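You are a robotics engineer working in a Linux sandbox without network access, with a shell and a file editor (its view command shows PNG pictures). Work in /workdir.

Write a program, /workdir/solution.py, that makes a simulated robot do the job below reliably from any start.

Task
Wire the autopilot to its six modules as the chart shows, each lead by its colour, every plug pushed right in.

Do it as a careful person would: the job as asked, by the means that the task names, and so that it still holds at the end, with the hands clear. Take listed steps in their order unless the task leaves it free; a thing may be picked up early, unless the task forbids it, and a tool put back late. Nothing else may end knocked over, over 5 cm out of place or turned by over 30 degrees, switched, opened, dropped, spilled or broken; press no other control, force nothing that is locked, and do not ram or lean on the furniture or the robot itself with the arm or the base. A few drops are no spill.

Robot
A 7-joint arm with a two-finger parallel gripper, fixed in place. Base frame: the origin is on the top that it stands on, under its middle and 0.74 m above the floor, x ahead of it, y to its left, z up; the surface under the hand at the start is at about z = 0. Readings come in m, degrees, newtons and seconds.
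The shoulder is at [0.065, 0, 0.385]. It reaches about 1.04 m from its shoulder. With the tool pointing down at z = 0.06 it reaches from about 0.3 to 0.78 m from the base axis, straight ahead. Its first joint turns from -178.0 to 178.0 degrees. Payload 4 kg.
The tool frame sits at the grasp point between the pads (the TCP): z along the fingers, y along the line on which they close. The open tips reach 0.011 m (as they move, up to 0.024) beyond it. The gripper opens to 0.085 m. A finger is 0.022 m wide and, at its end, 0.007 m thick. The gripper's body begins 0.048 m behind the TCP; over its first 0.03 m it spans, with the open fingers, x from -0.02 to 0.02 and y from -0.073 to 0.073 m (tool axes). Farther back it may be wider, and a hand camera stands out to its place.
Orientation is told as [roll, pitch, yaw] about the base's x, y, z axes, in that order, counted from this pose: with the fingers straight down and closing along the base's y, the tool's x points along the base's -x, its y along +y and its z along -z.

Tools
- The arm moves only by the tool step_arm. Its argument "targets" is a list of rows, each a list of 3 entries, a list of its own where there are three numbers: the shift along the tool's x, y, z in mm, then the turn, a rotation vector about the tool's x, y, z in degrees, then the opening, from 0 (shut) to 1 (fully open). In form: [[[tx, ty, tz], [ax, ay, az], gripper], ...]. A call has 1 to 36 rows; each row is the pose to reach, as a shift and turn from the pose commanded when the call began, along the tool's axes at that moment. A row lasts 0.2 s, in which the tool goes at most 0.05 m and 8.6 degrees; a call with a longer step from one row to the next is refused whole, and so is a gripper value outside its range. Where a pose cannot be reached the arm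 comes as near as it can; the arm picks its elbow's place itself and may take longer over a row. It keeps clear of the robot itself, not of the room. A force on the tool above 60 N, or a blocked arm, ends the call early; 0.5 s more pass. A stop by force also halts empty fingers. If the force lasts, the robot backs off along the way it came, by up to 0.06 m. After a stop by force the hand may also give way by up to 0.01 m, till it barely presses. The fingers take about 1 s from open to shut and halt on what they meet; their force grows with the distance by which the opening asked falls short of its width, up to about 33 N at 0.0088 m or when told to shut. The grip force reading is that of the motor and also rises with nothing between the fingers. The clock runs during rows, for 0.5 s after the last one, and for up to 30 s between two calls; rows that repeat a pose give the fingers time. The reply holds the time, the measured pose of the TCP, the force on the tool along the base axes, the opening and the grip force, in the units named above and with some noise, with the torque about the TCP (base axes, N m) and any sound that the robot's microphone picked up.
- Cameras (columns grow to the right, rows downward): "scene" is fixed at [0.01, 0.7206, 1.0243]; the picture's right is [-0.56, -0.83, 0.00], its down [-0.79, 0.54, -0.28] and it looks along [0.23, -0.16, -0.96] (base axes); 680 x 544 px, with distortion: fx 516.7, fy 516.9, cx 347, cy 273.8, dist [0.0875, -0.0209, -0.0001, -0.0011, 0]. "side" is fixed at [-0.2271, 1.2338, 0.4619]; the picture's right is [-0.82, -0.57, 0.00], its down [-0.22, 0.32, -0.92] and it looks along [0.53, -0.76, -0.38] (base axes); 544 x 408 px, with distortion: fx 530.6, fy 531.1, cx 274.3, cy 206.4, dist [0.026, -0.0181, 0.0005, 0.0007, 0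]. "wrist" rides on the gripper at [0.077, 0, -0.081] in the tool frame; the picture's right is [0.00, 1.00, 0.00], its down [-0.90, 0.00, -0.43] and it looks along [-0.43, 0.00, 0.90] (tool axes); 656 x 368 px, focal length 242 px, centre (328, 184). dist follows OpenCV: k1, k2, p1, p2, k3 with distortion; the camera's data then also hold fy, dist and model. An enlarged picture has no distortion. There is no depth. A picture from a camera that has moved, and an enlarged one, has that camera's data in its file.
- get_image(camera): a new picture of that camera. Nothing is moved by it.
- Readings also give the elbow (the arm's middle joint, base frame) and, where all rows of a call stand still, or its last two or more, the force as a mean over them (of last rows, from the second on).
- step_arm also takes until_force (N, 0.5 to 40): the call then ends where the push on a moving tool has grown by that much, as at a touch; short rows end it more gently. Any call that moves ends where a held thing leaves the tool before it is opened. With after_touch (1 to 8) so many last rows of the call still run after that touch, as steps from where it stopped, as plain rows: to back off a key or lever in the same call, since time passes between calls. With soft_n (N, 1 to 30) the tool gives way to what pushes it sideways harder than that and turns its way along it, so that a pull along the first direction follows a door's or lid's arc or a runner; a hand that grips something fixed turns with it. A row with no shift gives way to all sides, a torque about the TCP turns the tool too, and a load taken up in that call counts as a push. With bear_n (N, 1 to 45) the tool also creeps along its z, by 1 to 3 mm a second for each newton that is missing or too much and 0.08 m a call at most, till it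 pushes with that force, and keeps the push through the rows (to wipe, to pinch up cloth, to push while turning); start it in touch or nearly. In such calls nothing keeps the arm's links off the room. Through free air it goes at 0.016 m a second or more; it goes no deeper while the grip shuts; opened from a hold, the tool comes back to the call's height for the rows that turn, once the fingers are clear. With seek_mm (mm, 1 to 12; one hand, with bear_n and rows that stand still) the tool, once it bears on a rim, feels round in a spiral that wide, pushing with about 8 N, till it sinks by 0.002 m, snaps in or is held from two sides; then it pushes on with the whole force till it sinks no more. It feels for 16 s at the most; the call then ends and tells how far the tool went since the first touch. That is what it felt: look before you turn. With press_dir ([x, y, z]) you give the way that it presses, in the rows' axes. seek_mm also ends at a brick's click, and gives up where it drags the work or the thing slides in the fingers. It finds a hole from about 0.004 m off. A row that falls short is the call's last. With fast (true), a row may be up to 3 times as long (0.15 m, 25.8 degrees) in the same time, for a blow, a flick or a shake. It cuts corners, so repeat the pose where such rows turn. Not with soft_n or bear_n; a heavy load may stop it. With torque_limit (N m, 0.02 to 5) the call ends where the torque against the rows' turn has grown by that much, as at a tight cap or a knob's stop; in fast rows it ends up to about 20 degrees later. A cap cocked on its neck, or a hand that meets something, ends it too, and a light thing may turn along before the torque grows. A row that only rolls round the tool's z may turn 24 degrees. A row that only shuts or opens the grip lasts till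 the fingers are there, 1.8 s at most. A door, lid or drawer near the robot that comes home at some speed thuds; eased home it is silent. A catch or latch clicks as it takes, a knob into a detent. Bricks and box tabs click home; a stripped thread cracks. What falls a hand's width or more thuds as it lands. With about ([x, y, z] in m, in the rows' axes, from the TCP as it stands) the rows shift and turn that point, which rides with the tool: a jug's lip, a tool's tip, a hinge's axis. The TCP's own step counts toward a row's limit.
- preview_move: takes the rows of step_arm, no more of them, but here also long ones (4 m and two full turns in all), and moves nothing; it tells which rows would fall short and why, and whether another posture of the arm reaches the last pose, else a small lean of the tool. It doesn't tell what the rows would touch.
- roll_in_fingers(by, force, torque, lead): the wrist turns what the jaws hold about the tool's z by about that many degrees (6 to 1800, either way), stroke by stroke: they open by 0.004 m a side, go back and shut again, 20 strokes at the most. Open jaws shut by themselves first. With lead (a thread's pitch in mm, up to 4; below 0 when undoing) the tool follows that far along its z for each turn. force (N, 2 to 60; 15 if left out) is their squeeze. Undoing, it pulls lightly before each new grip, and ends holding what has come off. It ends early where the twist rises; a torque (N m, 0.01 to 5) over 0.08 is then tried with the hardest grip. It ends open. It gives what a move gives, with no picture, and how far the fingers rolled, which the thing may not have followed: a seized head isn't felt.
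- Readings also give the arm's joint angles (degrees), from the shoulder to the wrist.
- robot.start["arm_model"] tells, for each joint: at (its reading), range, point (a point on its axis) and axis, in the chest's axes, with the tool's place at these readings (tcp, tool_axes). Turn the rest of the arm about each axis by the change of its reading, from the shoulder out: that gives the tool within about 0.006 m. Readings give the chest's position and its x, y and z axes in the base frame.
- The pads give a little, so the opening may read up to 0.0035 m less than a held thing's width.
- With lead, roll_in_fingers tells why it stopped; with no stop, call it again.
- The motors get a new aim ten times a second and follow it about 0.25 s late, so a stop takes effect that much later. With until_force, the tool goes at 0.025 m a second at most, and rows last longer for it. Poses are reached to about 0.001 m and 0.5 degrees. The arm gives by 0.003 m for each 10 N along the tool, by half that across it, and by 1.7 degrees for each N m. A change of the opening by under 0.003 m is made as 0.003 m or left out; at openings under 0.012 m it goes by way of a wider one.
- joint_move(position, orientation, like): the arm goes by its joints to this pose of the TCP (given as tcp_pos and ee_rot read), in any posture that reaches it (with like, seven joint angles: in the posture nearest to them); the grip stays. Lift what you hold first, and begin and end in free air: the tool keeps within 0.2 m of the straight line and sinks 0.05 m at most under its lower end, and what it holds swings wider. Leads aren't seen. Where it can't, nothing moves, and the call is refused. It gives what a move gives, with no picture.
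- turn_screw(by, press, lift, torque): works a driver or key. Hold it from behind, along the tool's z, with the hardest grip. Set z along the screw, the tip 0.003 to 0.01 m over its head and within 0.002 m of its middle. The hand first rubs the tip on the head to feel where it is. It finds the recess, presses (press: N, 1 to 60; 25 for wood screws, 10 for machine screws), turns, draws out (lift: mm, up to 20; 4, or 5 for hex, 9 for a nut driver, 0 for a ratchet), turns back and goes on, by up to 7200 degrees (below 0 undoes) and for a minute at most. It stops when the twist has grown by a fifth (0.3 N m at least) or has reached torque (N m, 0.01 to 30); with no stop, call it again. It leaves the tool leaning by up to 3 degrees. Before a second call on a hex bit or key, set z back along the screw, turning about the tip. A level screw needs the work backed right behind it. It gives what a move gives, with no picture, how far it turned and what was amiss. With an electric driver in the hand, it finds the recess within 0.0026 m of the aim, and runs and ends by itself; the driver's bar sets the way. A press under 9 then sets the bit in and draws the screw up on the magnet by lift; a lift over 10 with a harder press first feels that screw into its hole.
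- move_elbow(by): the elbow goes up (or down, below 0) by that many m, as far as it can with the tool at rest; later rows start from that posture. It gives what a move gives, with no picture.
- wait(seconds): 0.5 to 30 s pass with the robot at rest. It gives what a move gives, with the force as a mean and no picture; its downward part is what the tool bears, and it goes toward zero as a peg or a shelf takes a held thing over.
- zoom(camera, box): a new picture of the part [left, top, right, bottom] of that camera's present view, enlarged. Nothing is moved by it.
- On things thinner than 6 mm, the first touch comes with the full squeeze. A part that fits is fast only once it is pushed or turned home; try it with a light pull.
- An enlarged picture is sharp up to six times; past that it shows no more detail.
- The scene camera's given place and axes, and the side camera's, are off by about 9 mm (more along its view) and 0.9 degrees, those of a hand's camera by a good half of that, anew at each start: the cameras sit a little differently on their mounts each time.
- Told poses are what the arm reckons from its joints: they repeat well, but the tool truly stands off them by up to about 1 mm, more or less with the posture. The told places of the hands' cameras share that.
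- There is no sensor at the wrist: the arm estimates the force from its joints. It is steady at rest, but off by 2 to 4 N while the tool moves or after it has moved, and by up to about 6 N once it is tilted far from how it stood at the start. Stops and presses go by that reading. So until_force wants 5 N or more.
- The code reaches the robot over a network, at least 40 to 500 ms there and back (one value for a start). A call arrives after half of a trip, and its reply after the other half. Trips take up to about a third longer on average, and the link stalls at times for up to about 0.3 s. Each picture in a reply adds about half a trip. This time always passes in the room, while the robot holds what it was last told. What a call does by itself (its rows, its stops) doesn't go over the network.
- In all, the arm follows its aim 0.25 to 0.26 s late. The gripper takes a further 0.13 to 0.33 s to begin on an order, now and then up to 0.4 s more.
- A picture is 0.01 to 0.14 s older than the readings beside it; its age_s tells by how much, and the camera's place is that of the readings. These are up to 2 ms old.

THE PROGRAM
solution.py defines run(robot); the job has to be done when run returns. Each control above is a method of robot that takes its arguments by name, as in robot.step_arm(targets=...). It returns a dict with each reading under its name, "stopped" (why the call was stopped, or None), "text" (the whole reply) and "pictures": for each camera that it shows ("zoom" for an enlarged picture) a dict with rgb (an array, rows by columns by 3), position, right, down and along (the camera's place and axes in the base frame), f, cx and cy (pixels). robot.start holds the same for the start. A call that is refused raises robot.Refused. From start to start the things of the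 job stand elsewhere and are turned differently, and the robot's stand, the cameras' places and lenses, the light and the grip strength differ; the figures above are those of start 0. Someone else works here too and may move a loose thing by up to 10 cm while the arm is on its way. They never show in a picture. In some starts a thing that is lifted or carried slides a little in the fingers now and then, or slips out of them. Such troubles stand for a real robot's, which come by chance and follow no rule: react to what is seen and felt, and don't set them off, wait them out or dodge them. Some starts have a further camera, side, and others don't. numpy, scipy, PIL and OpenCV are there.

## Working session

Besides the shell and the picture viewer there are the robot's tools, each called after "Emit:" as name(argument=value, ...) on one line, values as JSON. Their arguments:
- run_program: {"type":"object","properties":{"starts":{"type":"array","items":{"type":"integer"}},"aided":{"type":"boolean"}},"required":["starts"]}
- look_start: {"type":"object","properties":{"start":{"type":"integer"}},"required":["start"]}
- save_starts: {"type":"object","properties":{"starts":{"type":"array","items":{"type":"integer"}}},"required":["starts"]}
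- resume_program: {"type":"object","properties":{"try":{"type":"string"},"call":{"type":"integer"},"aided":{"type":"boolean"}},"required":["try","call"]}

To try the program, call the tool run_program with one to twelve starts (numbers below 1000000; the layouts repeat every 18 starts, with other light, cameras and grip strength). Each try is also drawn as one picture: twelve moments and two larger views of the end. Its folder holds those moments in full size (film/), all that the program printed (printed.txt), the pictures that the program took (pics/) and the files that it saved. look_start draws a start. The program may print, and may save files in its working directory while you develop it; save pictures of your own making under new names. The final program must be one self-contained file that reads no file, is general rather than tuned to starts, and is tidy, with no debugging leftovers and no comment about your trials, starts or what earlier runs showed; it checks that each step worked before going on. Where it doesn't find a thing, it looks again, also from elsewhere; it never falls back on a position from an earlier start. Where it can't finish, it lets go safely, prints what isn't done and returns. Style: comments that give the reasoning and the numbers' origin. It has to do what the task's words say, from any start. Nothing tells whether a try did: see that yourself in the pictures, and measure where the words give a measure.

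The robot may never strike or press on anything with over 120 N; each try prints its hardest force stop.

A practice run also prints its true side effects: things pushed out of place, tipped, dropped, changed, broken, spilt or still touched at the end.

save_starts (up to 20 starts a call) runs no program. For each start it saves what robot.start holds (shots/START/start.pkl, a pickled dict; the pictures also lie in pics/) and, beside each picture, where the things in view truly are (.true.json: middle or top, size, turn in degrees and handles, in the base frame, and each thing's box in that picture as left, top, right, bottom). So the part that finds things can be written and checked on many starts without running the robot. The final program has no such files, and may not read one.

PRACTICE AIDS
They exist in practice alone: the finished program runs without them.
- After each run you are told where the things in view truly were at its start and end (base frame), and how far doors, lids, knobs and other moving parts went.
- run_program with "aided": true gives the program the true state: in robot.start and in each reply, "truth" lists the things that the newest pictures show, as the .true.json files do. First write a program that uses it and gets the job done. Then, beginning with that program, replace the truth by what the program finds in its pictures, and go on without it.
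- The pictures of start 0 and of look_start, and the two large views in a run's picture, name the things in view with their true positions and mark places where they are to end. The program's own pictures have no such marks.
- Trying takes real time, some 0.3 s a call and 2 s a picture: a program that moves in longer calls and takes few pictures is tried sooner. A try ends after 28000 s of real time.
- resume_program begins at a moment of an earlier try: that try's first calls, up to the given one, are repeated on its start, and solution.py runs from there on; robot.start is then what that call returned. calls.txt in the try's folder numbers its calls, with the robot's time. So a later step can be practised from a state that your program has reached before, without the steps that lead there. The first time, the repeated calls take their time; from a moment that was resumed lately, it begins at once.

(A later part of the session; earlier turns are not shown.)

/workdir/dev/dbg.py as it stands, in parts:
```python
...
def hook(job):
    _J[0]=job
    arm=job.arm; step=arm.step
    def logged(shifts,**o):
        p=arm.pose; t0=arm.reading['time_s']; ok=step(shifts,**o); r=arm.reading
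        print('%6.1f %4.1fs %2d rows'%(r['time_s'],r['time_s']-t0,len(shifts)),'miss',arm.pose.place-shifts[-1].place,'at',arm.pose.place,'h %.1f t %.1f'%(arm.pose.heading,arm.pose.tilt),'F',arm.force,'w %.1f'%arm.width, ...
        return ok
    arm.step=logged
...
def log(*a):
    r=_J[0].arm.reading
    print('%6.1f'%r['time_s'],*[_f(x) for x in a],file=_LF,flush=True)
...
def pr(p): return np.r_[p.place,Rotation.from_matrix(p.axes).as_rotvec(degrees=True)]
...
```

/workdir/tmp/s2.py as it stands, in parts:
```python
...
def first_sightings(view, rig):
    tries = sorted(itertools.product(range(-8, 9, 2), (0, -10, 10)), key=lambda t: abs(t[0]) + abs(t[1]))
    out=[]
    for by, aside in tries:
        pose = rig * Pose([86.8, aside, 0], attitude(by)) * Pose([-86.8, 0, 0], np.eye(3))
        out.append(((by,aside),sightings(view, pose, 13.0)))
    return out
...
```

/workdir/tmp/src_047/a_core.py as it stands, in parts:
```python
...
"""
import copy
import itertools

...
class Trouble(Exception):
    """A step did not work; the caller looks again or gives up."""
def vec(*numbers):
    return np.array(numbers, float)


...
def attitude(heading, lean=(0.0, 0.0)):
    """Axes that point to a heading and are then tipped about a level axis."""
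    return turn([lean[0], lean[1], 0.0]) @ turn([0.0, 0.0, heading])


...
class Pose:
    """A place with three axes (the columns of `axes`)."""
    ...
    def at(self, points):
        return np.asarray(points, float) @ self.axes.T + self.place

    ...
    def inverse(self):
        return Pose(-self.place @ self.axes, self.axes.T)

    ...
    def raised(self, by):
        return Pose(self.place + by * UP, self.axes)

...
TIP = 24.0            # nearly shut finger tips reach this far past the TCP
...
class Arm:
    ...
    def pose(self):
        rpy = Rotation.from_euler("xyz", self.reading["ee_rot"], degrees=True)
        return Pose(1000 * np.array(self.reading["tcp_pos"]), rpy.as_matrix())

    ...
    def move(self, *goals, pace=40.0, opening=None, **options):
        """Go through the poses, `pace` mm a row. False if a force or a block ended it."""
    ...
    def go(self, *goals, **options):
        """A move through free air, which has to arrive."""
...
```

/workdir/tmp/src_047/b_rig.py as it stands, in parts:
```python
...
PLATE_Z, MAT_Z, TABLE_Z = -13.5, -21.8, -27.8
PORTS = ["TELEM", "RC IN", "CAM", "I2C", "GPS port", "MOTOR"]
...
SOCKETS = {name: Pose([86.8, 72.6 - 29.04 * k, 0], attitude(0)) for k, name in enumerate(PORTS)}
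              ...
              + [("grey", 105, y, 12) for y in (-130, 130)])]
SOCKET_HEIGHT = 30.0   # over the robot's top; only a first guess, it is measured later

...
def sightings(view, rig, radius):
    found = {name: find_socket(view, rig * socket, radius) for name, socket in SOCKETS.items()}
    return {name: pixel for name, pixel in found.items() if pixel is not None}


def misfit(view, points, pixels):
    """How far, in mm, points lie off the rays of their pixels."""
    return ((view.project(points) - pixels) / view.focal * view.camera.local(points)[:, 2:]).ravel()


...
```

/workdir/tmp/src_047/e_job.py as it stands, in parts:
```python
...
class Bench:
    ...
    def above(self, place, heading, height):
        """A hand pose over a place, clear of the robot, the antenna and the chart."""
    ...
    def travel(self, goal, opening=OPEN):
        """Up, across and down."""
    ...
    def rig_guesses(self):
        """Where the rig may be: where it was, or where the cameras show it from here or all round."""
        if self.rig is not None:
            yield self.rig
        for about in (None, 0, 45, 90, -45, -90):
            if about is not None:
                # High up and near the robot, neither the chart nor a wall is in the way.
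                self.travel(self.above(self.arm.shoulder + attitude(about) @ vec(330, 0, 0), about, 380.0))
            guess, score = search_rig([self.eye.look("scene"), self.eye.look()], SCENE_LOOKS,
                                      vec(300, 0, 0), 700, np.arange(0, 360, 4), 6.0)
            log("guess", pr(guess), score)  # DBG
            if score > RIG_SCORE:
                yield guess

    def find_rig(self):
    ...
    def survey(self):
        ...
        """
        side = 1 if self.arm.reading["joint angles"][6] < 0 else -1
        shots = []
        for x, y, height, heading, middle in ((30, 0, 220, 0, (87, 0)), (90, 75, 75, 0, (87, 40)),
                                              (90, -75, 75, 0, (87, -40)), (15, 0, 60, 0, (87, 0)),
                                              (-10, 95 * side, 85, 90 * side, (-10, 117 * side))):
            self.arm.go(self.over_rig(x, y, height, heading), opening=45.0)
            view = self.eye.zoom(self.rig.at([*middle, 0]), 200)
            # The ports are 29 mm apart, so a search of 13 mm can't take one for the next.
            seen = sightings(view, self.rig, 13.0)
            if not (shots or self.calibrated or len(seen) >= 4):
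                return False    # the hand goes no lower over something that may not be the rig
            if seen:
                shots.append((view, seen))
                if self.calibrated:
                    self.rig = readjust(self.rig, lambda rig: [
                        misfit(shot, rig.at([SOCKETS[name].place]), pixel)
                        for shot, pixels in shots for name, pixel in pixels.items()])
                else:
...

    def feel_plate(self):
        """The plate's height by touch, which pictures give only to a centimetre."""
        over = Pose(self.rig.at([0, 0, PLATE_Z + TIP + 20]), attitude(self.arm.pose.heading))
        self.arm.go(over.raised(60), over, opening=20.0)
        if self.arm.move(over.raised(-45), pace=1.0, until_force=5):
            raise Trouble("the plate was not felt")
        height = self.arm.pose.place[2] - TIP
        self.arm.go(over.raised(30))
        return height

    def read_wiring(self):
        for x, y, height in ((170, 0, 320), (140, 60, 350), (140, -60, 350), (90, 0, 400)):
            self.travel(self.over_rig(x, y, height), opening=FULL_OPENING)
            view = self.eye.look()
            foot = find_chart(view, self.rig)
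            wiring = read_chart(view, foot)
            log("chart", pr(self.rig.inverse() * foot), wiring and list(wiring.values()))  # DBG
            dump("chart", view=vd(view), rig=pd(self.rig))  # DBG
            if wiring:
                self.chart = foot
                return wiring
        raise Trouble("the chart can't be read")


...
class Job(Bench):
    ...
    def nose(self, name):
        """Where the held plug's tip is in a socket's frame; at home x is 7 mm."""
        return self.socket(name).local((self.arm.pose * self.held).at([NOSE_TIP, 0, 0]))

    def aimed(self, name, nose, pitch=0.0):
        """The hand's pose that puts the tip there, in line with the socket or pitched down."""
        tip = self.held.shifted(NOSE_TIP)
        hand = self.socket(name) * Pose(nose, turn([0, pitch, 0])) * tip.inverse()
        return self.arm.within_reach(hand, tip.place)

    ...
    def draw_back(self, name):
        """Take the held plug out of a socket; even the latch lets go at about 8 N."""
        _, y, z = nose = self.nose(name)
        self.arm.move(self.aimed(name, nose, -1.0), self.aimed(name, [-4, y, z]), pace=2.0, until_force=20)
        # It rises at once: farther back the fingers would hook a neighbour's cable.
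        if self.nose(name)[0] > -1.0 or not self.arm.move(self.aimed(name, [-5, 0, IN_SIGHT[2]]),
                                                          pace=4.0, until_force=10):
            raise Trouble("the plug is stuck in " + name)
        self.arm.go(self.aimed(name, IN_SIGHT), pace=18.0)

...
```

```bash
cd /workdir && awk '{printf "%s:%s:%s(%.1f) ", $1,$2,substr($4,1,4),$2-p; p=$2} END{print ""}' runs/046_start189/calls.txt | fold -w 200 | head -40; cat dev/e30.py; ls runs/046_start189 runs/046_start189/film; grep -v "spot\|likeness" runs/047_start189/log.txt | head -60 | cut -c1-170
```

```text
1:0.2:get_(0.2) 2:0.7:get_(0.5) 3:5.1:step(4.4) 4:5.4:get_(0.3) 5:7.1:step(1.7) 6:7.4:zoom(0.3) 7:9.5:step(2.1) 8:9.8:zoom(0.3) 9:11.9:step(2.1) 10:12.2:zoom(0.3) 11:13.8:step(1.6) 12:14.2:zoom(0.4) 1
3:17.6:step(3.4) 14:17.9:zoom(0.3) 15:20.0:step(2.1) 16:26.0:step(6.0) 17:27.2:step(1.2) 18:28.7:step(1.5) 19:29.0:zoom(0.3) 20:33.1:step(4.1) 21:33.4:get_(0.3) 22:37.1:step(3.7) 23:37.4:get_(0.3) 24:
39.6:zoom(2.2) 25:40.4:zoom(0.8) 26:43.7:step(3.3) 27:44.1:zoom(0.4) 28:45.8:step(1.7) 29:46.1:zoom(0.3) 30:49.0:step(2.9) 31:50.9:step(1.9) 32:51.9:step(1.0) 33:53.5:step(1.6) 34:57.1:step(3.6) 35:59
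.9:step(2.8) 36:65.7:step(5.8) 37:66.0:zoom(0.3) 38:66.7:zoom(0.7) 39:69.1:step(2.4) 40:70.3:step(1.2) 41:87.9:step(17.6) 42:88.9:step(1.0) 43:91.9:step(3.0) 44:93.0:step(1.1) 45:96.0:step(3.0) 46:97.
0:step(1.0) 47:100.0:step(3.0) 48:101.0:step(1.0) 49:104.2:step(3.2) 50:105.2:step(1.0) 51:107.4:step(2.2) 52:108.6:step(1.2) 53:111.2:step(2.6) 54:113.0:step(1.8) 55:114.6:step(1.6) 56:117.0:step(2.4
) 57:117.3:get_(0.3) 58:119.1:step(1.8) 59:119.5:zoom(0.4) 60:121.5:step(2.0) 61:121.8:zoom(0.3) 62:123.6:step(1.8) 63:123.9:zoom(0.3) 64:125.6:step(1.7) 65:125.9:zoom(0.3) 66:129.4:step(3.5) 67:129.7
:zoom(0.3) 68:133.3:step(3.6) 69:133.6:zoom(0.3) 70:135.8:step(2.2) 71:136.1:zoom(0.3) 72:137.7:step(1.6) 73:138.0:zoom(0.3) 74:140.6:step(2.6) 75:142.5:step(1.9) 76:143.7:step(1.2) 77:145.2:step(1.5)
 78:148.9:step(3.7) 79:154.4:step(5.5) 80:160.2:step(5.8) 81:160.6:zoom(0.4) 82:161.3:zoom(0.7) 83:163.7:step(2.4) 84:165.1:step(1.4) 85:170.7:step(5.6) 86:172.1:step(1.4) 87:174.1:step(2.0) 88:175.3:
step(1.2) 89:175.7:zoom(0.4) 90:176.4:zoom(0.7) 91:178.4:step(2.0) 92:179.6:step(1.2) 93:197.2:step(17.6) 94:198.2:step(1.0) 95:201.2:step(3.0) 96:202.2:step(1.0) 97:204.1:step(1.9) 98:205.8:step(1.7)
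 99:211.0:step(5.2) 100:211.3:zoom(0.3) 101:213.8:step(2.5) 102:214.1:zoom(0.3) 103:215.6:step(1.5) 104:216.0:zoom(0.4) 105:218.6:step(2.6) 106:220.4:step(1.8) 107:221.5:step(1.1) 108:223.1:step(1.6) 
109:227.0:step(3.9) 110:227.3:zoom(0.3) 111:228.1:zoom(0.8) 112:230.1:step(2.0) 113:231.3:step(1.2) 114:237.4:step(6.1) 115:240.4:step(3.0) 116:241.4:step(1.0) 117:242.8:step(1.4) 118:244.4:step(1.6) 
119:248.2:step(3.8) 120:248.5:get_(0.3) 121:250.8:zoom(2.3) 122:251.6:zoom(0.8) 123:255.3:step(3.7) 124:255.6:zoom(0.3) 125:257.3:step(1.7) 126:257.6:zoom(0.3) 127:260.3:step(2.7) 128:262.1:step(1.8) 
129:263.3:step(1.2) 130:264.7:step(1.4) 131:268.3:step(3.6) 132:271.8:step(3.5) 133:277.6:step(5.8) 134:277.9:zoom(0.3) 135:278.6:zoom(0.7) 136:281.0:step(2.4) 137:282.3:step(1.3) 138:286.4:step(4.1) 
139:287.8:step(1.4) 140:289.4:step(1.6) 141:294.8:step(5.4) 142:297.0:step(2.2) 143:297.3:zoom(0.3) 144:299.5:step(2.2) 145:299.8:zoom(0.3) 146:301.5:step(1.7) 147:301.8:zoom(0.3) 148:304.6:step(2.8) 
149:306.4:step(1.8) 150:307.5:step(1.1) 151:309.1:step(1.6) 152:313.1:step(4.0) 153:313.5:zoom(0.4) 154:314.2:zoom(0.7) 155:316.0:step(1.8) 156:317.1:step(1.1) 157:326.4:step(9.3) 158:327.8:step(1.4) 
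159:329.4:step(1.6) 160:334.9:step(5.5) 161:338.5:step(3.6) 162:338.8:get_(0.3) 163:341.0:zoom(2.2) 164:341.8:zoom(0.8) 165:345.1:step(3.3) 166:345.5:zoom(0.4) 167:347.1:step(1.6) 168:347.4:zoom(0.3) 
169:350.3:step(2.9) 170:352.1:step(1.8) 171:353.1:step(1.0) 172:354.5:step(1.4) 173:358.1:step(3.6) 174:360.3:step(2.2) 175:366.1:step(5.8) 176:366.4:zoom(0.3) 177:367.1:zoom(0.7) 178:369.5:step(2.4) 
179:370.7:step(1.2) 180:388.3:step(17.6) 181:389.4:step(1.1) 182:391.0:step(1.6) 183:392.2:step(1.2) 184:395.0:step(2.8) 185:396.7:step(1.7) 186:398.3:step(1.6) 187:400.9:step(2.6) 188:401.2:get_(0.3)
 189:402.9:step(1.7) 190:403.2:zoom(0.3) 191:406.0:step(2.8) 192:406.3:zoom(0.3) 193:408.9:step(2.6) 194:409.2:zoom(0.3) 195:411.6:step(2.4) 196:411.9:zoom(0.3) 197:416.1:step(4.2) 198:416.4:zoom(0.3)
 199:419.4:step(3.0) 200:419.7:zoom(0.3) 201:421.9:step(2.2) 202:422.3:zoom(0.4) 203:424.0:step(1.7) 204:424.3:zoom(0.3) 205:427.1:step(2.8) 206:428.9:step(1.8) 207:430.2:step(1.3) 208:431.6:step(1.4)
 209:435.1:step(3.5) 210:440.1:step(5.0) 211:445.9:step(5.8) 212:446.2:zoom(0.3) 213:446.9:zoom(0.7) 214:449.3:step(2.4) 215:450.5:step(1.2) 216:457.9:step(7.4) 217:459.4:step(1.5) 218:461.0:step(1.6)
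 219:466.3:step(5.3) 220:466.7:zoom(0.4) 221:469.1:step(2.4) 222:469.4:zoom(0.3) 223:471.0:step(1.6) 224:471.3:zoom(0.3) 225:474.2:step(2.9) 226:476.0:step(1.8) 227:477.0:step(1.0) 228:478.6:step(1.6)
 229:483.6:step(5.0) 230:483.9:zoom(0.3) 231:484.6:zoom(0.7) 232:486.6:step(2.0) 233:488.2:step(1.6) 234:494.4:step(6.2) 235:495.8:step(1.4) 236:497.5:step(1.7) 237:501.4:step(3.9) 238:501.7:get_(0.3)
 239:505.8:zoom(4.1) 240:509.3:zoom(3.5) 241:515.2:step(5.9) 242:515.5:zoom(0.3) 243:517.0:step(1.5) 244:517.4:zoom(0.4) 245:520.1:step(2.7) 246:521.9:step(1.8) 247:523.0:step(1.1) 248:524.6:step(1.6)
 249:528.2:step(3.6) 250:531.3:step(3.1) 251:537.1:step(5.8) 252:537.5:zoom(0.4) 253:538.2:zoom(0.7) 254:540.6:step(2.4) 255:541.8:step(1.2) 256:548.7:step(6.9) 257:550.1:step(1.4) 258:551.8:step(1.7)
 259:557.2:step(5.4) 260:559.4:step(2.2) 261:559.7:zoom(0.3) 262:563.9:step(4.2) 263:564.2:zoom(0.3) 264:565.9:step(1.7) 265:566.2:zoom(0.3) 266:569.1:step(2.9) 267:570.9:step(1.8) 268:572.1:step(1.2)
 269:573.8:step(1.7) 270:578.4:step(4.6) 271:578.7:zoom(0.3) 272:579.4:zoom(0.7) 273:581.4:step(2.0) 274:582.6:step(1.2) 275:589.8:step(7.2) 276:591.2:step(1.4) 277:592.8:step(1.6) 278:598.2:step(5.4)
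 279:601.9:step(3.7) 280:602.2:get_(0.3) 281:604.3:zoom(2.1) 282:605.1:zoom(0.8) 283:610.6:step(5.5) 284:612.2:step(1.6) 285:612.6:zoom(0.4) 286:614.4:step(1.8) 287:614.7:zoom(0.3) 288:617.3:step(2.6)
 289:619.3:step(2.0) 290:620.3:step(1.0) 291:621.9:step(1.6) 292:625.4:step(3.5) 293:630.4:step(5.0) 294:632.0:step(1.6) 295:637.8:step(5.8) 296:638.1:zoom(0.3) 297:638.8:zoom(0.7) 298:641.2:step(2.4)
 299:642.4:step(1.2) 300:649.5:step(7.1) 301:651.0:step(1.5) 302:652.6:step(1.6) 303:657.8:step(5.2) 304:658.1:zoom(0.3) 305:660.5:step(2.4) 306:660.8:zoom(0.3) 307:663.1:step(2.3) 308:663.4:zoom(0.3)
 309:666.1:step(2.7) 310:668.7:step(2.6) 311:669.9:step(1.2) 312:671.5:step(1.6) 313:678.2:step(6.7) 314:678.5:zoom(0.3) 315:679.3:zoom(0.8) 316:681.3:step(2.0) 317:682.5:step(1.2) 318:689.0:step(6.5)
 319:690.5:step(1.5) 320:692.1:step(1.6) 321:697.5:step(5.4) 322:701.1:step(3.6) 323:701.4:get_(0.3) 324:704.0:zoom(2.6) 325:704.8:zoom(0.8) 326:710.4:step(5.6) 327:712.0:step(1.6) 328:712.3:zoom(0.3)
 329:714.0:step(1.7) 330:714.4:zoom(0.4) 331:717.5:step(3.1) 332:719.3:step(1.8) 333:720.3:step(1.0) 334:721.9:step(1.6) 335:725.4:step(3.5) 336:730.3:step(4.9) 337:736.1:step(5.8) 338:736.4:zoom(0.3)
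 339:737.1:zoom(0.7) 340:739.5:step(2.4) 341:740.7:step(1.2) 342:745.2:step(4.5) 343:746.6:step(1.4) 344:748.3:step(1.7) 345:753.8:step(5.5) 346:756.4:step(2.6) 347:756.7:zoom(0.3) 348:758.8:step(2.1)
 349:759.1:zoom(0.3) 350:761.5:step(2.4) 351:761.8:zoom(0.3) 352:765.8:step(4.0) 353:767.6:step(1.8) 354:768.6:step(1.0) 355:770.2:step(1.6) 356:776.9:step(6.7) 357:777.2:zoom(0.3) 358:777.9:zoom(0.7)
 359:779.9:step(2.0) 360:781.1:step(1.2) 361:798.7:step(17.6) 362:799.7:step(1.0) 363:802.8:step(3.1) 364:803.8:step(1.0) 365:805.2:step(1.4) 366:806.8:step(1.6) 367:812.3:step(5.5) 368:813.7:step(1.4
) 369:814.0:zoom(0.3) 370:815.6:step(1.6) 371:815.9:zoom(0.3) 372:819.0:step(3.1) 373:819.4:zoom(0.4) 374:820.9:step(1.5) 375:821.2:zoom(0.3) 376:823.9:step(2.7) 377:824.3:zoom(0.4) 378:825.8:step(1.5
) 379:826.2:zoom(0.4) 380:833.7:step(7.5) 381:837.5:step(3.8) 382:837.8:zoom(0.3) 383:839.5:step(1.7) 384:839.8:zoom(0.3) 385:842.8:step(3.0) 386:843.2:zoom(0.4) 387:845.5:step(2.3) 388:845.8:zoom(0.3
) 389:849.5:step(3.7) 390:849.8:zoom(0.3) 391:851.5:step(1.7) 392:851.8:zoom(0.3) 393:854.6:step(2.8) 394:854.9:zoom(0.3) 395:857.2:step(2.3) 396:857.5:zoom(0.3) 397:861.2:step(3.7) 398:861.5:zoom(0.3
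) 399:863.0:step(1.5) 400:863.3:zoom(0.3) 401:866.2:step(2.9) 402:866.5:zoom(0.3) 403:868.1:step(1.6) 404:868.4:zoom(0.3) 405:873.4:step(5.0) 406:873.7:zoom(0.3) 407:875.5:step(1.8) 408:875.8:zoom(0.3
def run(robot):
    job=taken_up(robot,[299.6,499.8,30.5,-0.1],[-0.2,-3.4,4.5,-0.5,-0.2,-0.3],(172,2),list(SOCKETS))
    job.find_rig()
    job.inspect()
    for name in ['TELEM','MOTOR','GPS','RECEIVER','CAM','I2C','RC IN','GPS port','MODEM','ESC','RANGE','CAMERA']:
        other=next(n for n in SOCKETS if n!=name and WIRING[n]==WIRING[name])
        job.seated.discard(name); job.lying[WIRING[name]]=job.home(name)
        log('REPLUG',name)
        job.wire(name,other)
    job.inspect()
    job.travel(job.over_rig(10,0,200))
    print(len(job.seated))
runs/046_start189:
calls.txt
film
film.png
pics
printed.txt
solution.py

runs/046_start189/film:
00_0s.png
01_18s.png
02_57s.png
03_100s.png
04_145s.png
05_197s.png
06_281s.png
07_353s.png
08_509s.png
09_630s.png
10_821s.png
11_893s.png
   0.0 guess [282. 390.  30.   0.   0.   0.] 0.76
   4.9 coarse [283. 382.  30.   0.   0.   0.] 0.67
   6.9 [TELEM, RC IN, CAM, I2C, GPS port, MOTOR] [287.6 382.   30.1   0.    0.    1.4] [-0.  -0.1 -0.1  0.   0.1  0.1]
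   9.3 [TELEM, RC IN, CAM, I2C, GPS port, GPS] [289.6 383.   30.6   0.    0.    1.3] [-0.  -0.1  0.3 -0.3  0.3  0.1]
  11.6 [RC IN, CAM, I2C, GPS port, MOTOR, RECEIVER] [289.2 382.8  30.9   0.    0.    1.4] [-0.2 -0.3 -0.2 -0.4  0.3  0.1]
  13.8 [CAM, I2C] [289.1 382.9  31.2   0.    0.    1.3] [-0.2 -0.4 -0.4 -0.4  0.3  0.1]
  17.6 [RECEIVER, ESC, CAMERA] [286.5 385.5  32.4   0.    0.    1.3] [ 2.5 -2.  -2.6 -0.3  0.3  0.2]
  28.9 seam [-0.2  0. ] [ 2.5 -2.8 -1.  -0.3  0.3  0.2]
  28.9 rig [286.5 385.4  30.6   0.    0.    1.3] [ 2.3 -2.8 -1.  -0.3  0.3  0.2] 30.60
  33.2 chart [188.   -4.  -27.8   0.    0.    0. ] [red, yellow, blue, green, white, purple, white, red, green, yellow, purple, blue]
  44.9 plug blue [116.  215.3 -17.2   0.1   0.2  -0.1] 0.17
  52.3 grip 14.00 lean 0.17 [  4.9   0.4 -20.5  -0.1   0.1   0. ] [ 1.  -0.1  1.4]
  64.4 held w 14.00 [  4.9   0.  -20.5  -0.1   0.1   0. ] -> [  4.4   0.  -20.5  -0.1   3.1  -0. ] 0.53
  64.4    shifts CAM {RC IN:[ 0.1 -0. ], CAM:[0.  0.1]}
  74.3 push CAM seek -4.50 False [ 0.5 -0.2  0.2 -1.1 -3.   0.9] [-7.3 -0.3  0.8] 14.00
  79.3 held w 14.00 [  4.4   0.  -20.5  -0.    0.    0. ] -> [  4.4   0.  -20.5  -0.    3.   -0. ] 0.62
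  79.3    shifts CAM {CAM:[ 0.3 -0.1]}
  88.7 push CAM seek -7.00 True [ 6.8 -0.1  0.5  0.1 -4.   0.3] [-7.6 -0.2  1.6] 14.00
 102.0 plug blue [-124.4  -89.   -15.6    8.6    3.3 -138.3] 7.10
 109.8 grip 14.00 lean 7.10 [  4.9   0.3 -20.5   0.3   0.   -0.1] [0.1 0.5 2.2]
 113.8 held w 14.00 [  4.9   0.  -20.5   0.1   0.    0. ] -> [  5.4   0.  -20.5   0.1   0.    0. ] 0.70
 113.8    shifts CAMERA {CAMERA:[ 0.2 -0.1]}
 123.7 push CAMERA seek -4.50 True [ 7.7  0.1 -0.1 -0.2 -0.1 -0.3] [-9.   0.1 -0.7] 14.00
 140.0 plug green [ 116.4 -319.6  -17.2    0.2    0.3    0.3] 0.35
 147.9 grip 14.00 lean 0.35 [  4.9  -0.3 -20.1   0.1  -0.1  -0.1] [-0.  -0.2  1.9]
 160.9 held w 14.00 [  4.9  -0.  -20.1   0.1  -0.1   0. ] -> [  3.9   0.  -20.1   0.1  -3.1  -0. ] 0.42
 160.9    shifts I2C {I2C:[-0.  0.], GPS port:[-0.   0.2]}
 172.4 push I2C seek -4.50 True [ 6.5  0.3  0.1  0.4 -1.3  0.9] [-7.4 -0.5  2.4] 14.00
 188.3 plug green [-122.3   88.9  -15.9   -8.4    3.7  136.7] 7.17
 197.2 grip 14.00 lean 7.17 [  4.7   0.3 -20.7   0.   -0.1  -0. ] [ 0.5 -0.2  2.1]
 200.8 held w 14.00 [  4.7   0.  -20.7   0.   -0.1   0. ] -> [  4.    0.  -20.7  -1.5  -0.1  -0. ] 0.67
 200.8    shifts RANGE {RANGE:[ 0.7 -0.3]}
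 216.7 push RANGE seek -4.50 True [6.6 0.1 0.4 1.1 0.2 1.3] [-7.4 -0.   0.2] 14.00
 237.2 plug yellow [ 115.9 -215.3  -17.2    0.2   -0.1    0.1] 0.19
 244.4 grip 14.00 lean 0.19 [  5.3  -0.2 -20.1   0.1   0.    0.2] [0.4 1.2 1.5]
 256.1 held w 14.00 [  5.3  -0.  -20.1   0.    0.    0. ] -> [  4.8   0.  -20.1  -1.5   3.    0. ] 0.40
 256.1    shifts RC IN {TELEM:[-0.1 -0.4], RC IN:[-0.1 -0.4]}
 265.7 push RC IN seek -4.50 True [ 7.3 -0.1  0.7 -0.4 -2.   0.4] [-7.8  0.3  1.3] 14.00
 278.4 plug yellow [-135.9  -38.   -16.2    7.5    2.3 -146.9] 5.84
 285.6 grip 14.00 lean 5.84 [  5.2  -0.4 -20.4   0.    0.    0.1] [0.1 0.  1.7]
 290.5 held w 14.00 [  5.2  -0.  -20.4   0.    0.    0. ] -> [  5.5   0.  -20.4   0.    0.    0. ] 0.68
 290.5    shifts RECEIVER {RECEIVER:[-0.2 -0.1]}
 313.5 push RECEIVER seek -4.50 False [ 5.   0.4  4.6 -2.1 -3.8  0.2] [-3.9  1.3 -0.6] 14.00
 317.5 push RECEIVER rock -2.50 False [ 5.4  0.2  4.3 -0.1 -2.2 -0.2] [-5.8  1.6  1. ] 14.00
 321.6 push RECEIVER rock -5.50 True [ 9.4  0.   4.8  0.  -5.4  0.1] [-5.9  0.  -0.1] 14.00
 344.5 plug white [ 115.9 -267.3  -16.8    0.4    0.4    0.5] 0.55
 352.1 grip 14.00 lean 0.55 [  4.9  -0.3 -20.3   0.1   0.    0. ] [0.4 0.6 1.7]
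 364.5 held w 14.00 [  4.9  -0.  -20.3   0.    0.    0. ] -> [  4.2   0.  -20.3  -1.5   0.    0. ] 0.44
 364.5    shifts GPS port {GPS port:[ 0.3 -1.1], MOTOR:[ 0.3 -1.1]}
 374.3 push GPS port seek -4.50 True [ 6.7  0.4  0.4 -0.7 -1.2 -0.1] [-8.1  0.8  1.9] 14.00
 391.9 plug white [-133.3   44.9  -16.    -9.1    2.2  146.6] 7.02
 399.3 grip 14.00 lean 7.02 [  4.7  -0.4 -20.1   0.2   0.1  -0. ] [0.  0.7 1.3]
 404.1 held w 14.00 [  4.7  -0.  -20.1   0.1   0.1   0. ] -> [  3.5   0.  -20.1   0.1   0.1  -0. ] 0.40
 404.1    shifts GPS {GPS:[ 1.  -0.5]}
 413.0 push GPS seek -4.50 True [ 4.6  0.6  1.7  0.4  0.3 -0.4] [-8.8 -0.2  3.2] 14.00
 437.8 plug red [-118.2  319.7  -17.2    0.3    0.5 -179.8] 0.36
 445.4 grip 14.00 lean 0.36 [  4.4   0.  -19.6  -0.1  -0.1   0.1] [0.4 0.5 1.7]
 461.7 held w 14.00 [  4.4   0.  -19.6  -0.1  -0.1   0. ] -> [  3.4   0.  -19.6  -0.1  -0.1   0. ] 0.50
 461.7    shifts TELEM {TELEM:[-0.4 -0.7]}
 472.6 push TELEM seek -4.50 True [ 6.1 -0.2  0.7 -0.7 -0.9  1.2] [-8.   1.2  2.4] 14.00
```

```bash
cd /workdir && awk '$1>66 && $1<81' runs/047_start189/moves.txt | cut -c1-420; echo; awk '$1>292 && $1<325' runs/047_start189/moves.txt | cut -c1-420; echo; grep -h -B0 -A3 "felt\|feels\|spiral" runs/04[2-7]*/moves.txt | cut -c150-400 | sed 's/[-0-9.]\+/N/g' | sort | uniq -c | sort -rn | head -20
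```

```text
  67.8  3.4s  7 rows miss [-0.3 -0.   0.4] at [344.7 401.3  54.7] h 1.4 t 4.3 F [0.1 0.4 0.5] w 14.0 q [ 64  52  11 100 -11  26 134]  
  69.0  1.2s  2 rows miss [ 0.8  0.3 -0.6] at [347.8 401.7  48.7] h 1.4 t 4.2 F [-1.   0.5  1.4] w 14.0 q [ 63  53  10 100 -11  25 134]  
  74.3  5.3s  3 rows miss [ 3.8 -0.1  0.9] at [351.  401.3  50.1] h 2.2 t 3.2 F [-7.3 -0.4  0.8] w 14.0 q [ 62  54  10  98 -10  28 134]  stopped in row 3: it sank and bears again, or is held from two sides; the commanded pose is now the measured one the tool went since the first touch: [-0.0001, -0.0007, 0.0004] stopped in row 3: it sank and bears again, or is held from two sides; the commanded pose is now the measur
  75.9  1.6s  4 rows miss [1.4 0.2 0.1] at [349.  401.4  51.4] h 1.3 t 0.3 F [ 1.6 -0.5 -0.3] w 14.0 q [ 58  54   7  97 -11  30 136]  
  78.0  2.1s  6 rows miss [ 0.1 -0.4  0.2] at [346.7 401.   73.3] h 1.3 t 0.3 F [ 0.6  0.  -1.2] w 14.0 q [ 59  51   7  97 -10  32 135]  
  79.3  1.3s  2 rows miss [-0.7 -0.3  0.7] at [314.9 400.4  73.8] h 1.3 t 0.3 F [ 1.4  0.7 -1.1] w 14.0 q [ 62  50   6 102 -10  29 133]  

 293.5  3.0s  5 rows miss [-0.   0.1  0.6] at [333.8 298.3  54.7] h -88.6 t 4.3 F [0.6 2.1 1.3] w 14.0 q [ 46  49  -5 112  17  23  26]  
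 294.7  1.2s  2 rows miss [-0.2 -0.5 -0.1] at [333.7 295.7  49. ] h -88.6 t 4.3 F [-0.1  1.9  2.1] w 14.0 q [ 46  50  -5 112  18  22  26]  
 312.5 17.8s  3 rows miss [ 1.3 -8.3  5.1] at [335.1 287.8  54.2] h -88.3 t 3.9 F [-0.8  8.6 -0.9] w 14.0 q [ 41  50  -8 112  18  24  28]   the tool went since the first touch: [0.0009, -0.0039, 0.0045]
 313.5  1.0s  1 rows miss [  1.3 -11.7   4.9] at [335.1 288.   54. ] h -88.4 t 4.3 F [ 1.2  3.9 -0.6] w 14.0 q [ 42  50  -8 112  18  24  28]  
 316.5  3.0s 11 rows miss [-0.2 -0.9  0.2] at [334.3 286.7  54.7] h -88.6 t 1.4 F [-0.2 15.2 -2.1] w 14.0 q [ 42  48  -6 115  19  18  27]  
 317.5  1.0s  1 rows miss [ 0.1 -8.5 -0.1] at [334.4 287.   54.4] h -88.9 t 2.2 F [1.5 5.8 1. ] w 14.0 q [ 43  49  -6 114  19  20  26]  
 320.6  3.1s 11 rows miss [-0.3 -4.3  0.8] at [334.  283.8  53.8] h -88.4 t 4.3 F [-1.2 14.3 -1.9] w 14.0 q [ 45  49  -5 114  19  22  26] snap 
 321.6  1.0s  1 rows miss [ -0.  -11.3   0.5] at [334.1 284.1  53.5] h -88.6 t 5.4 F [-0.1  5.9 -0.1] w 14.0 q [ 45  49  -5 113  19  23  25]  
 323.4  1.8s  1 rows miss [ 0.  -0.1 -0.1] at [334.1 284.   53.4] h -88.6 t 5.4 F [-0.2  1.7 -0.3] w 22.1 q [ 45  49  -5 113  19  23  25]  
```

```bash
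cd /workdir && python3 - <<'EOF'
import re
p='src/b_rig.py'; s=open(p).read()
s=s.replace('''def misfit(view, points, pixels):''','''def first_sightings(view, rig, asides):
    """The same while the rig's pose is rough: it is turned, and shifted sideways, for the best match.

    Seen steeply, a face is sheared past recognition by a heading that is 3 degrees off.
    """
    ports = Pose([SOCKETS[PORTS[0]].place[0], 0, 0], np.eye(3))
    poses = [rig * ports * Pose([0, aside, 0], attitude(by)) * ports.inverse()
             for aside in asides for by in sorted(range(-8, 9, 2), key=abs)]
    return max((sightings(view, pose, SPACING) for pose in poses), key=len)


def misfit(view, points, pixels):''')
s=s.replace('SPACING) for pose','SEARCH) for pose')
s=s.replace('''SOCKET_HEIGHT = 30.0   # over''','''SEARCH = 13.0          # the ports are 29 mm apart, so a search this wide can't take one for the next
SOCKET_HEIGHT = 30.0   # over''')
open(p,'w').write(s)
p='src/e_job.py'; s=open(p).read()
s=s.replace('''            # The ports are 29 mm apart, so a search of 13 mm can't take one for the next.
            seen = sightings(view, self.rig, 13.0)
''','''            # Only while all six ports are empty does their count tell which is which.
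            asides = [0] if self.calibrated else [0, -10, 10]
            seen = sightings(view, self.rig, SEARCH) if shots else first_sightings(view, self.rig, asides)
''')
s=s.replace('''                # High up and near the robot, neither the chart nor a wall is in the way.
                self.travel(self.above(self.arm.shoulder + attitude(about) @ vec(330, 0, 0), about, 380.0))
''','''                # High up and near the robot, neither the chart nor a wall is in the way. Pointing
                # straight out, the hand would be at the end of its last joint's range.
                place = self.arm.shoulder + attitude(about) @ vec(330, 0, 0)
                with contextlib.suppress(Trouble):
                    self.travel(self.above(place, about - 40.0, 380.0))
''')
s=s.replace("for about in (None, 0, 45, 90, -45, -90):","for about in (None, 20, 60, 100, -20, -60):")
s=s.replace('''        self.arm.move(self.aimed(name, nose, -1.0), self.aimed(name, [-4, y, z]), pace=2.0, until_force=20)
''','''        out = self.aimed(name, [-4, y, z])
        self.arm.move(self.aimed(name, nose, -1.0), out, pace=2.0, until_force=20)
        if self.nose(name)[0] > -2.5:
            # What was left of a push has taken up some of the way.
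            self.arm.move(out, pace=2.0, until_force=20)
''')
open(p,'w').write(s)
p='src/a_core.py'; s=open(p).read()
s=s.replace("import copy\n","import contextlib\nimport copy\n")
open(p,'w').write(s)
EOF
cat > dev/e31.py <<'EOF'


def run(robot):
    job=Job(robot); hook(job)
    n=0
    for g in job.rig_guesses():
        n+=1; log('GUESS',pr(g),job.arm.reading['joint angles'])
    job.find_rig(); log('FOUND',pr(job.rig))
    job.wiring=job.read_wiring()
    job.rig=Pose(job.rig.place+vec(60,-50,0),attitude(job.rig.heading+10))
    job.find_rig(); log('FOUND AGAIN',pr(job.rig))
EOF
./build.sh dev/e31.py; awk 'length>110' src/*.py | grep -v DBG
```

```text
1488 solution.py
```

Emit:
run_program(starts=[188,194])

```text
start 188: the program ran to its end; ended at 69 s after 51 calls; force stops 0; side effects: none; picture: runs/048_start188/film.png
truly, at the start (base frame, m): red signal lead middle [0.305, 0.041, 0.011]; red plug middle [0.389, 0.126, 0.014], turned 135.0 degrees; red plug middle [0.22, -0.043, 0.014], turned 135.0 degrees; yellow signal lead middle [0.683, -0.337, 0.011]; yellow plug middle [0.767, -0.253, 0.014], turned 135.0 degrees; yellow plug middle [0.598, -0.422, 0.014], turned 135.0 degrees; blue signal lead middle [0.379, -0.033, 0.011]; blue plug middle [0.464, 0.052, 0.014], turned 135.0 degrees; blue plug middle [0.294, -0.117, 0.014], turned 135.0 degrees; green signal lead middle [0.757, -0.412, 0.011]; green plug middle [0.842, -0.327, 0.014], turned 135.0 degrees; green plug middle [0.672, -0.496, 0.014], turned 135.0 degrees; white signal lead middle [0.72, -0.374, 0.011]; white plug middle [0.804, -0.29, 0.014], turned 135.0 degrees; white plug middle [0.635, -0.458, 0.014], turned 135.0 degrees; purple signal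 lead middle [0.342, 0.004, 0.011]
truly, at the end (base frame, m): red signal lead middle [0.305, 0.041, 0.011]; red plug middle [0.389, 0.126, 0.014], turned 135.0 degrees; red plug middle [0.22, -0.043, 0.014], turned 135.0 degrees; yellow signal lead middle [0.683, -0.337, 0.011]; yellow plug middle [0.767, -0.253, 0.014], turned 135.0 degrees; yellow plug middle [0.598, -0.422, 0.014], turned 135.0 degrees; blue signal lead middle [0.379, -0.033, 0.011]; blue plug middle [0.464, 0.052, 0.014], turned 135.0 degrees; blue plug middle [0.294, -0.117, 0.014], turned 135.0 degrees; green signal lead middle [0.757, -0.412, 0.011]; green plug middle [0.842, -0.327, 0.014], turned 135.0 degrees; green plug middle [0.672, -0.496, 0.014], turned 135.0 degrees; white signal lead middle [0.72, -0.374, 0.011]; white plug middle [0.804, -0.29, 0.014], turned 135.0 degrees; white plug middle [0.635, -0.458, 0.014], turned 135.0 degrees; purple signal lead middle [0.342, 0.004, 0.011]

start 194: the program ran to its end; ended at 78 s after 50 calls; force stops 0; side effects: none; picture: runs/048_start194/film.png
truly, at the start (base frame, m): red signal lead middle [0.749, 0.327, 0.011]; red plug middle [0.834, 0.243, 0.014], turned 45.0 degrees; red plug middle [0.665, 0.412, 0.014], turned 45.0 degrees; yellow signal lead middle [0.371, -0.051, 0.011]; yellow plug middle [0.456, -0.136, 0.014], turned 45.0 degrees; yellow plug middle [0.287, 0.033, 0.014], turned 45.0 degrees; blue signal lead middle [0.675, 0.253, 0.011]; blue plug middle [0.76, 0.169, 0.014], turned 45.0 degrees; blue plug middle [0.59, 0.338, 0.014], turned 45.0 degrees; green signal lead middle [0.297, -0.126, 0.011]; green plug middle [0.382, -0.21, 0.014], turned 45.0 degrees; green plug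 middle [0.213, -0.041, 0.014], turned 45.0 degrees; white signal lead middle [0.334, -0.088, 0.011]; white plug middle [0.419, -0.173, 0.014], turned 45.0 degrees; white plug middle [0.25, -0.004, 0.014], turned 45.0 degrees; purple signal lead middle [0.712, 0.29, 0.011]
truly, at the end (base frame, m): red signal lead middle [0.749, 0.327, 0.011]; red plug middle [0.834, 0.243, 0.014], turned 45.0 degrees; red plug middle [0.665, 0.412, 0.014], turned 45.0 degrees; yellow signal lead middle [0.371, -0.051, 0.011]; yellow plug middle [0.456, -0.136, 0.014], turned 45.0 degrees; yellow plug middle [0.287, 0.033, 0.014], turned 45.0 degrees; blue signal lead middle [0.675, 0.253, 0.011]; blue plug middle [0.76, 0.169, 0.014], turned 45.0 degrees; blue plug middle [0.59, 0.338, 0.014], turned 45.0 degrees; green signal lead middle [0.297, -0.126, 0.011]; green plug middle [0.382, -0.21, 0.014], turned 45.0 degrees; green plug middle [0.213, -0.041, 0.014], turned 45.0 degrees; white signal lead middle [0.334, -0.088, 0.011]; white plug middle [0.419, -0.173, 0.014], turned 45.0 degrees; white plug middle [0.25, -0.004, 0.014], turned 45.0 degrees; purple signal lead middle [0.712, 0.29, 0.011]
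```

```bash
cd /workdir && for r in runs/048_*; do echo == $r; cut -c1-170 $r/log.txt; grep -c "out of reach\|stopped" $r/moves.txt; grep "out of reach\|stopped" $r/moves.txt | cut -c1-300; done
```

```text
== runs/048_start188
   0.0 guess [ 522. -180.   30.    0.    0.   40.] 0.64
   0.0 GUESS [ 522. -180.   30.    0.    0.   40.] [21.10, 30.90, -19.60, 94.80, 12.00, 56.40, 135.30]
   4.1 guess [ 540. -198.   30.    0.    0.   48.] 0.63
   4.1 GUESS [ 540. -198.   30.    0.    0.   48.] [3.90, 4.10, -16.10, 101.70, 1.10, 74.10, 139.60]
   7.0 guess [ 516. -180.   30.    0.    0.   40.] 0.67
   7.0 GUESS [ 516. -180.   30.    0.    0.   40.] [25.70, 5.50, -36.20, 101.30, 3.10, 74.60, 137.50]
  10.1 guess [ 534. -216.   30.    0.    0.   40.] 0.60
  10.1 GUESS [ 534. -216.   30.    0.    0.   40.] [48.90, 7.20, -56.10, 101.60, 6.10, 74.50, 133.80]
  16.7 guess [ 534. -204.   30.    0.    0.   44.] 0.66
  16.7 GUESS [ 534. -204.   30.    0.    0.   44.] [-12.40, 4.20, 9.50, 101.50, -0.80, 74.60, 142.20]
  19.7 guess [ 534. -204.   30.    0.    0.   44.] 0.64
  19.7 GUESS [ 534. -204.   30.    0.    0.   44.] [-33.50, 4.10, 29.20, 101.90, -2.10, 74.50, 143.30]
  19.7 guess [ 534. -204.   30.    0.    0.   44.] 0.64
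  28.4 coarse [ 532. -185.   30.    0.    0.   42.] 0.60
  29.9 [TELEM, RC IN, CAM, I2C, GPS port, MOTOR] [ 536.4 -182.2   29.1    0.     0.    44.6] [ 0.  -0.  -0.7  0.   0.1  0.1]
  33.3 [TELEM, RC IN, CAM, I2C, GPS port, GPS] [ 535.5 -182.1   28.8    0.     0.    44.9] [-0.6  0.  -0.4  0.1  0.4 -0.3]
  35.7 [RC IN, CAM, I2C, GPS port, MOTOR] [ 534.8 -183.    29.4    0.     0.    45. ] [-0.7 -0.8 -1.3  0.1  0.4 -0.3]
  37.9 [CAM, I2C] [ 534.5 -183.1   29.7    0.     0.    45. ] [-0.6 -0.9 -1.7  0.1  0.4 -0.3]
  41.3 [GPS, MODEM, RANGE] [ 530.8 -184.4   31.2    0.     0.    45. ] [ 1.2 -3.4 -4.5  0.2  0.4 -0.3]
  50.9 seam [-0.2 -0. ] [ 1.2 -3.6 -4.1  0.2  0.4 -0.3]
  50.9 rig [ 530.9 -184.4   30.7    0.     0.    44.9] [ 1.  -3.6 -4.1  0.2  0.4 -0.3] 30.70
  50.9 FOUND [ 530.9 -184.4   30.7    0.     0.    44.9]
  54.7 chart [180.    0.  -27.8   0.    0.   -1. ] [red, yellow, blue, green, white, purple, white, red, green, yellow, purple, blue]
  57.4 coarse [ 531.9 -188.4   30.     0.     0.    41.9] 0.57
  58.8 [TELEM, RC IN, CAM, I2C, GPS port, MOTOR] [ 531.1 -184.6   30.7    0.     0.    44.9] [ 1.  -3.6 -4.1  0.2  0.4 -0.3]
  61.1 [TELEM, RC IN, CAM, I2C, GPS port] [ 531.  -184.7   30.7    0.     0.    45. ] [ 1.  -3.6 -4.1  0.2  0.4 -0.3]
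  63.5 [CAM, I2C, GPS port, MOTOR, RECEIVER] [ 531.  -184.7   30.7    0.     0.    45. ] [ 1.  -3.6 -4.1  0.2  0.4 -0.3]
  65.6 [CAM, I2C] [ 531.  -184.7   30.7    0.     0.    45. ] [ 1.  -3.6 -4.1  0.2  0.4 -0.3]
  68.8 [GPS, MODEM, RANGE] [ 530.9 -184.6   30.7    0.     0.    44.9] [ 1.  -3.6 -4.1  0.2  0.4 -0.3]
  68.8 FOUND AGAIN [ 530.9 -184.6   30.7    0.     0.    44.9]
1
  48.7  5.4s 36 rows miss [ 0.7 -0.2 14.7] at [ 531.5 -184.6   41.2] h 135.0 t 0.1 F [ 0.2 -1.2  1.8] w 20.3 q [-11  56  17  95 -27  33  -2]  stopped in row 24: the force on the tool changed by as much as was asked; the commanded pose now lies on the row's line, as far along as the tool got stopped 
== runs/048_start194
   0.0 guess [522. 108.  30.   0.   0. -44.] 0.82
   0.0 GUESS [522. 108.  30.   0.   0. -44.] [45.00, 24.70, -8.30, 102.10, 4.30, 53.40, 124.80]
   4.8 guess [534. 102.  30.   0.   0. -48.] 0.74
   4.8 GUESS [534. 102.  30.   0.   0. -48.] [20.20, 4.00, 1.30, 101.60, -0.10, 74.50, 141.40]
   8.4 guess [516. 108.  30.   0.   0. -44.] 0.79
   8.4 GUESS [516. 108.  30.   0.   0. -44.] [40.70, 4.20, -19.60, 101.80, 1.50, 74.10, 139.20]
  12.7 guess [516.  96.  30.   0.   0. -40.] 0.73
  12.7 GUESS [516.  96.  30.   0.   0. -40.] [61.80, 5.60, -40.80, 101.50, 3.90, 74.30, 136.30]
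  19.9 guess [534. 102.  30.   0.   0. -48.] 0.72
  19.9 GUESS [534. 102.  30.   0.   0. -48.] [0.00, 4.00, 22.50, 102.00, -1.60, 74.20, 142.90]
  23.9 guess [534.  96.  30.   0.   0. -48.] 0.69
  23.9 GUESS [534.  96.  30.   0.   0. -48.] [-21.90, 4.50, 41.50, 102.20, -2.90, 74.50, 144.10]
  23.9 guess [534.  96.  30.   0.   0. -48.] 0.69
  30.8 coarse [523. 103.  30.   0.   0. -49.] 0.70
  32.7 [TELEM, RC IN, CAM, I2C, GPS port, MOTOR] [524.9 103.3  40.    0.    0.  -44.9] [-0.  -0.5  4.7  0.1 -0.   0. ]
  36.6 [TELEM, RC IN, CAM, I2C, GPS port, GPS] [524.3 102.2  42.1   0.    0.  -44.8] [-0.9  0.8  3.3  0.1 -0.1 -0.1]
  38.8 [RC IN, CAM, I2C, GPS port, MOTOR, RECEIVER] [523.8 101.6  42.3   0.    0.  -45. ] [-1.6  1.3  3.   0.1 -0.1  0.1]
  40.6 [CAM, I2C] [523.9 101.8  42.5   0.    0.  -45. ] [-1.3  1.3  2.9  0.1 -0.1  0.1]
  44.4 [RECEIVER, ESC, CAMERA] [523.9 100.5  42.1   0.    0.  -45. ] [-2.2  1.9  3.6  0.1 -0.1  0.1]
  57.7 seam [-0.3  0. ] [-2.2 -2.9 13.8  0.1 -0.1  0.1]
  57.7 rig [523.9 100.5  30.8   0.    0.  -45.1] [-2.5 -2.8 13.8  0.1 -0.1  0.2] 30.80
  57.7 FOUND [523.9 100.5  30.8   0.    0.  -45.1]
  61.8 chart [174.   24.  -27.8   0.    0.   -0. ] [red, yellow, blue, green, white, purple, white, red, green, yellow, purple, blue]
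  64.4 coarse [524.9  99.5  30.    0.    0.  -47.1] 0.67
  66.7 [TELEM, RC IN, CAM, I2C, GPS port, MOTOR] [524.4 100.6  30.8   0.    0.  -45.1] [-2.5 -2.8 13.8  0.1 -0.1  0.2]
  69.5 [TELEM, RC IN, CAM, I2C, GPS port, GPS] [524.2 100.6  30.8   0.    0.  -45. ] [-2.5 -2.8 13.8  0.1 -0.1  0.2]
  71.7 [RC IN, CAM, I2C, GPS port, MOTOR, RECEIVER] [524.2 100.6  30.8   0.    0.  -45. ] [-2.5 -2.8 13.8  0.1 -0.1  0.2]
  73.6 [CAM, I2C] [524.1 100.6  30.8   0.    0.  -45. ] [-2.5 -2.8 13.8  0.1 -0.1  0.2]
  77.3 [RECEIVER, ESC, CAMERA] [524.1 100.6  30.8   0.    0.  -45. ] [-2.5 -2.8 13.8  0.1 -0.1  0.2]
  77.3 FOUND AGAIN [524.1 100.6  30.8   0.    0.  -45. ]
1
  54.9  8.2s 36 rows miss [0.  0.5 3.9] at [524.  101.1  41.3] h -134.8 t 0.1 F [-0.6 -0.8 -0.6] w 19.6 q [ 28  56  25 101 -41  32  68]  stopped in row 36: the force on the tool changed by as much as was asked; the commanded pose now lies on the row's line, as far along as the tool got stopped in ro
```

```bash
cd /workdir && python3 - <<'EOF'
p='src/e_job.py'; s=open(p).read()
old=s[s.index('    def feel_plate'):s.index('    def read_wiring')]
new='''    def feel_plate(self):
        """The plate's height by touch, which pictures give only to a centimetre or two."""
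        over = Pose(self.rig.at([0, 0, PLATE_Z + TIP + 30]), attitude(self.arm.pose.heading))
        self.arm.go(over.raised(50), over, opening=20.0)
        if self.arm.move(over.raised(-60), pace=1.0, until_force=5):
            raise Trouble("the plate was not felt")
        height = self.arm.pose.place[2] - TIP
        self.arm.go(over.raised(20))
        return height

'''
s=s.replace(old,new); open(p,'w').write(s)
EOF
./build.sh
```

```text
1477 solution.py
```

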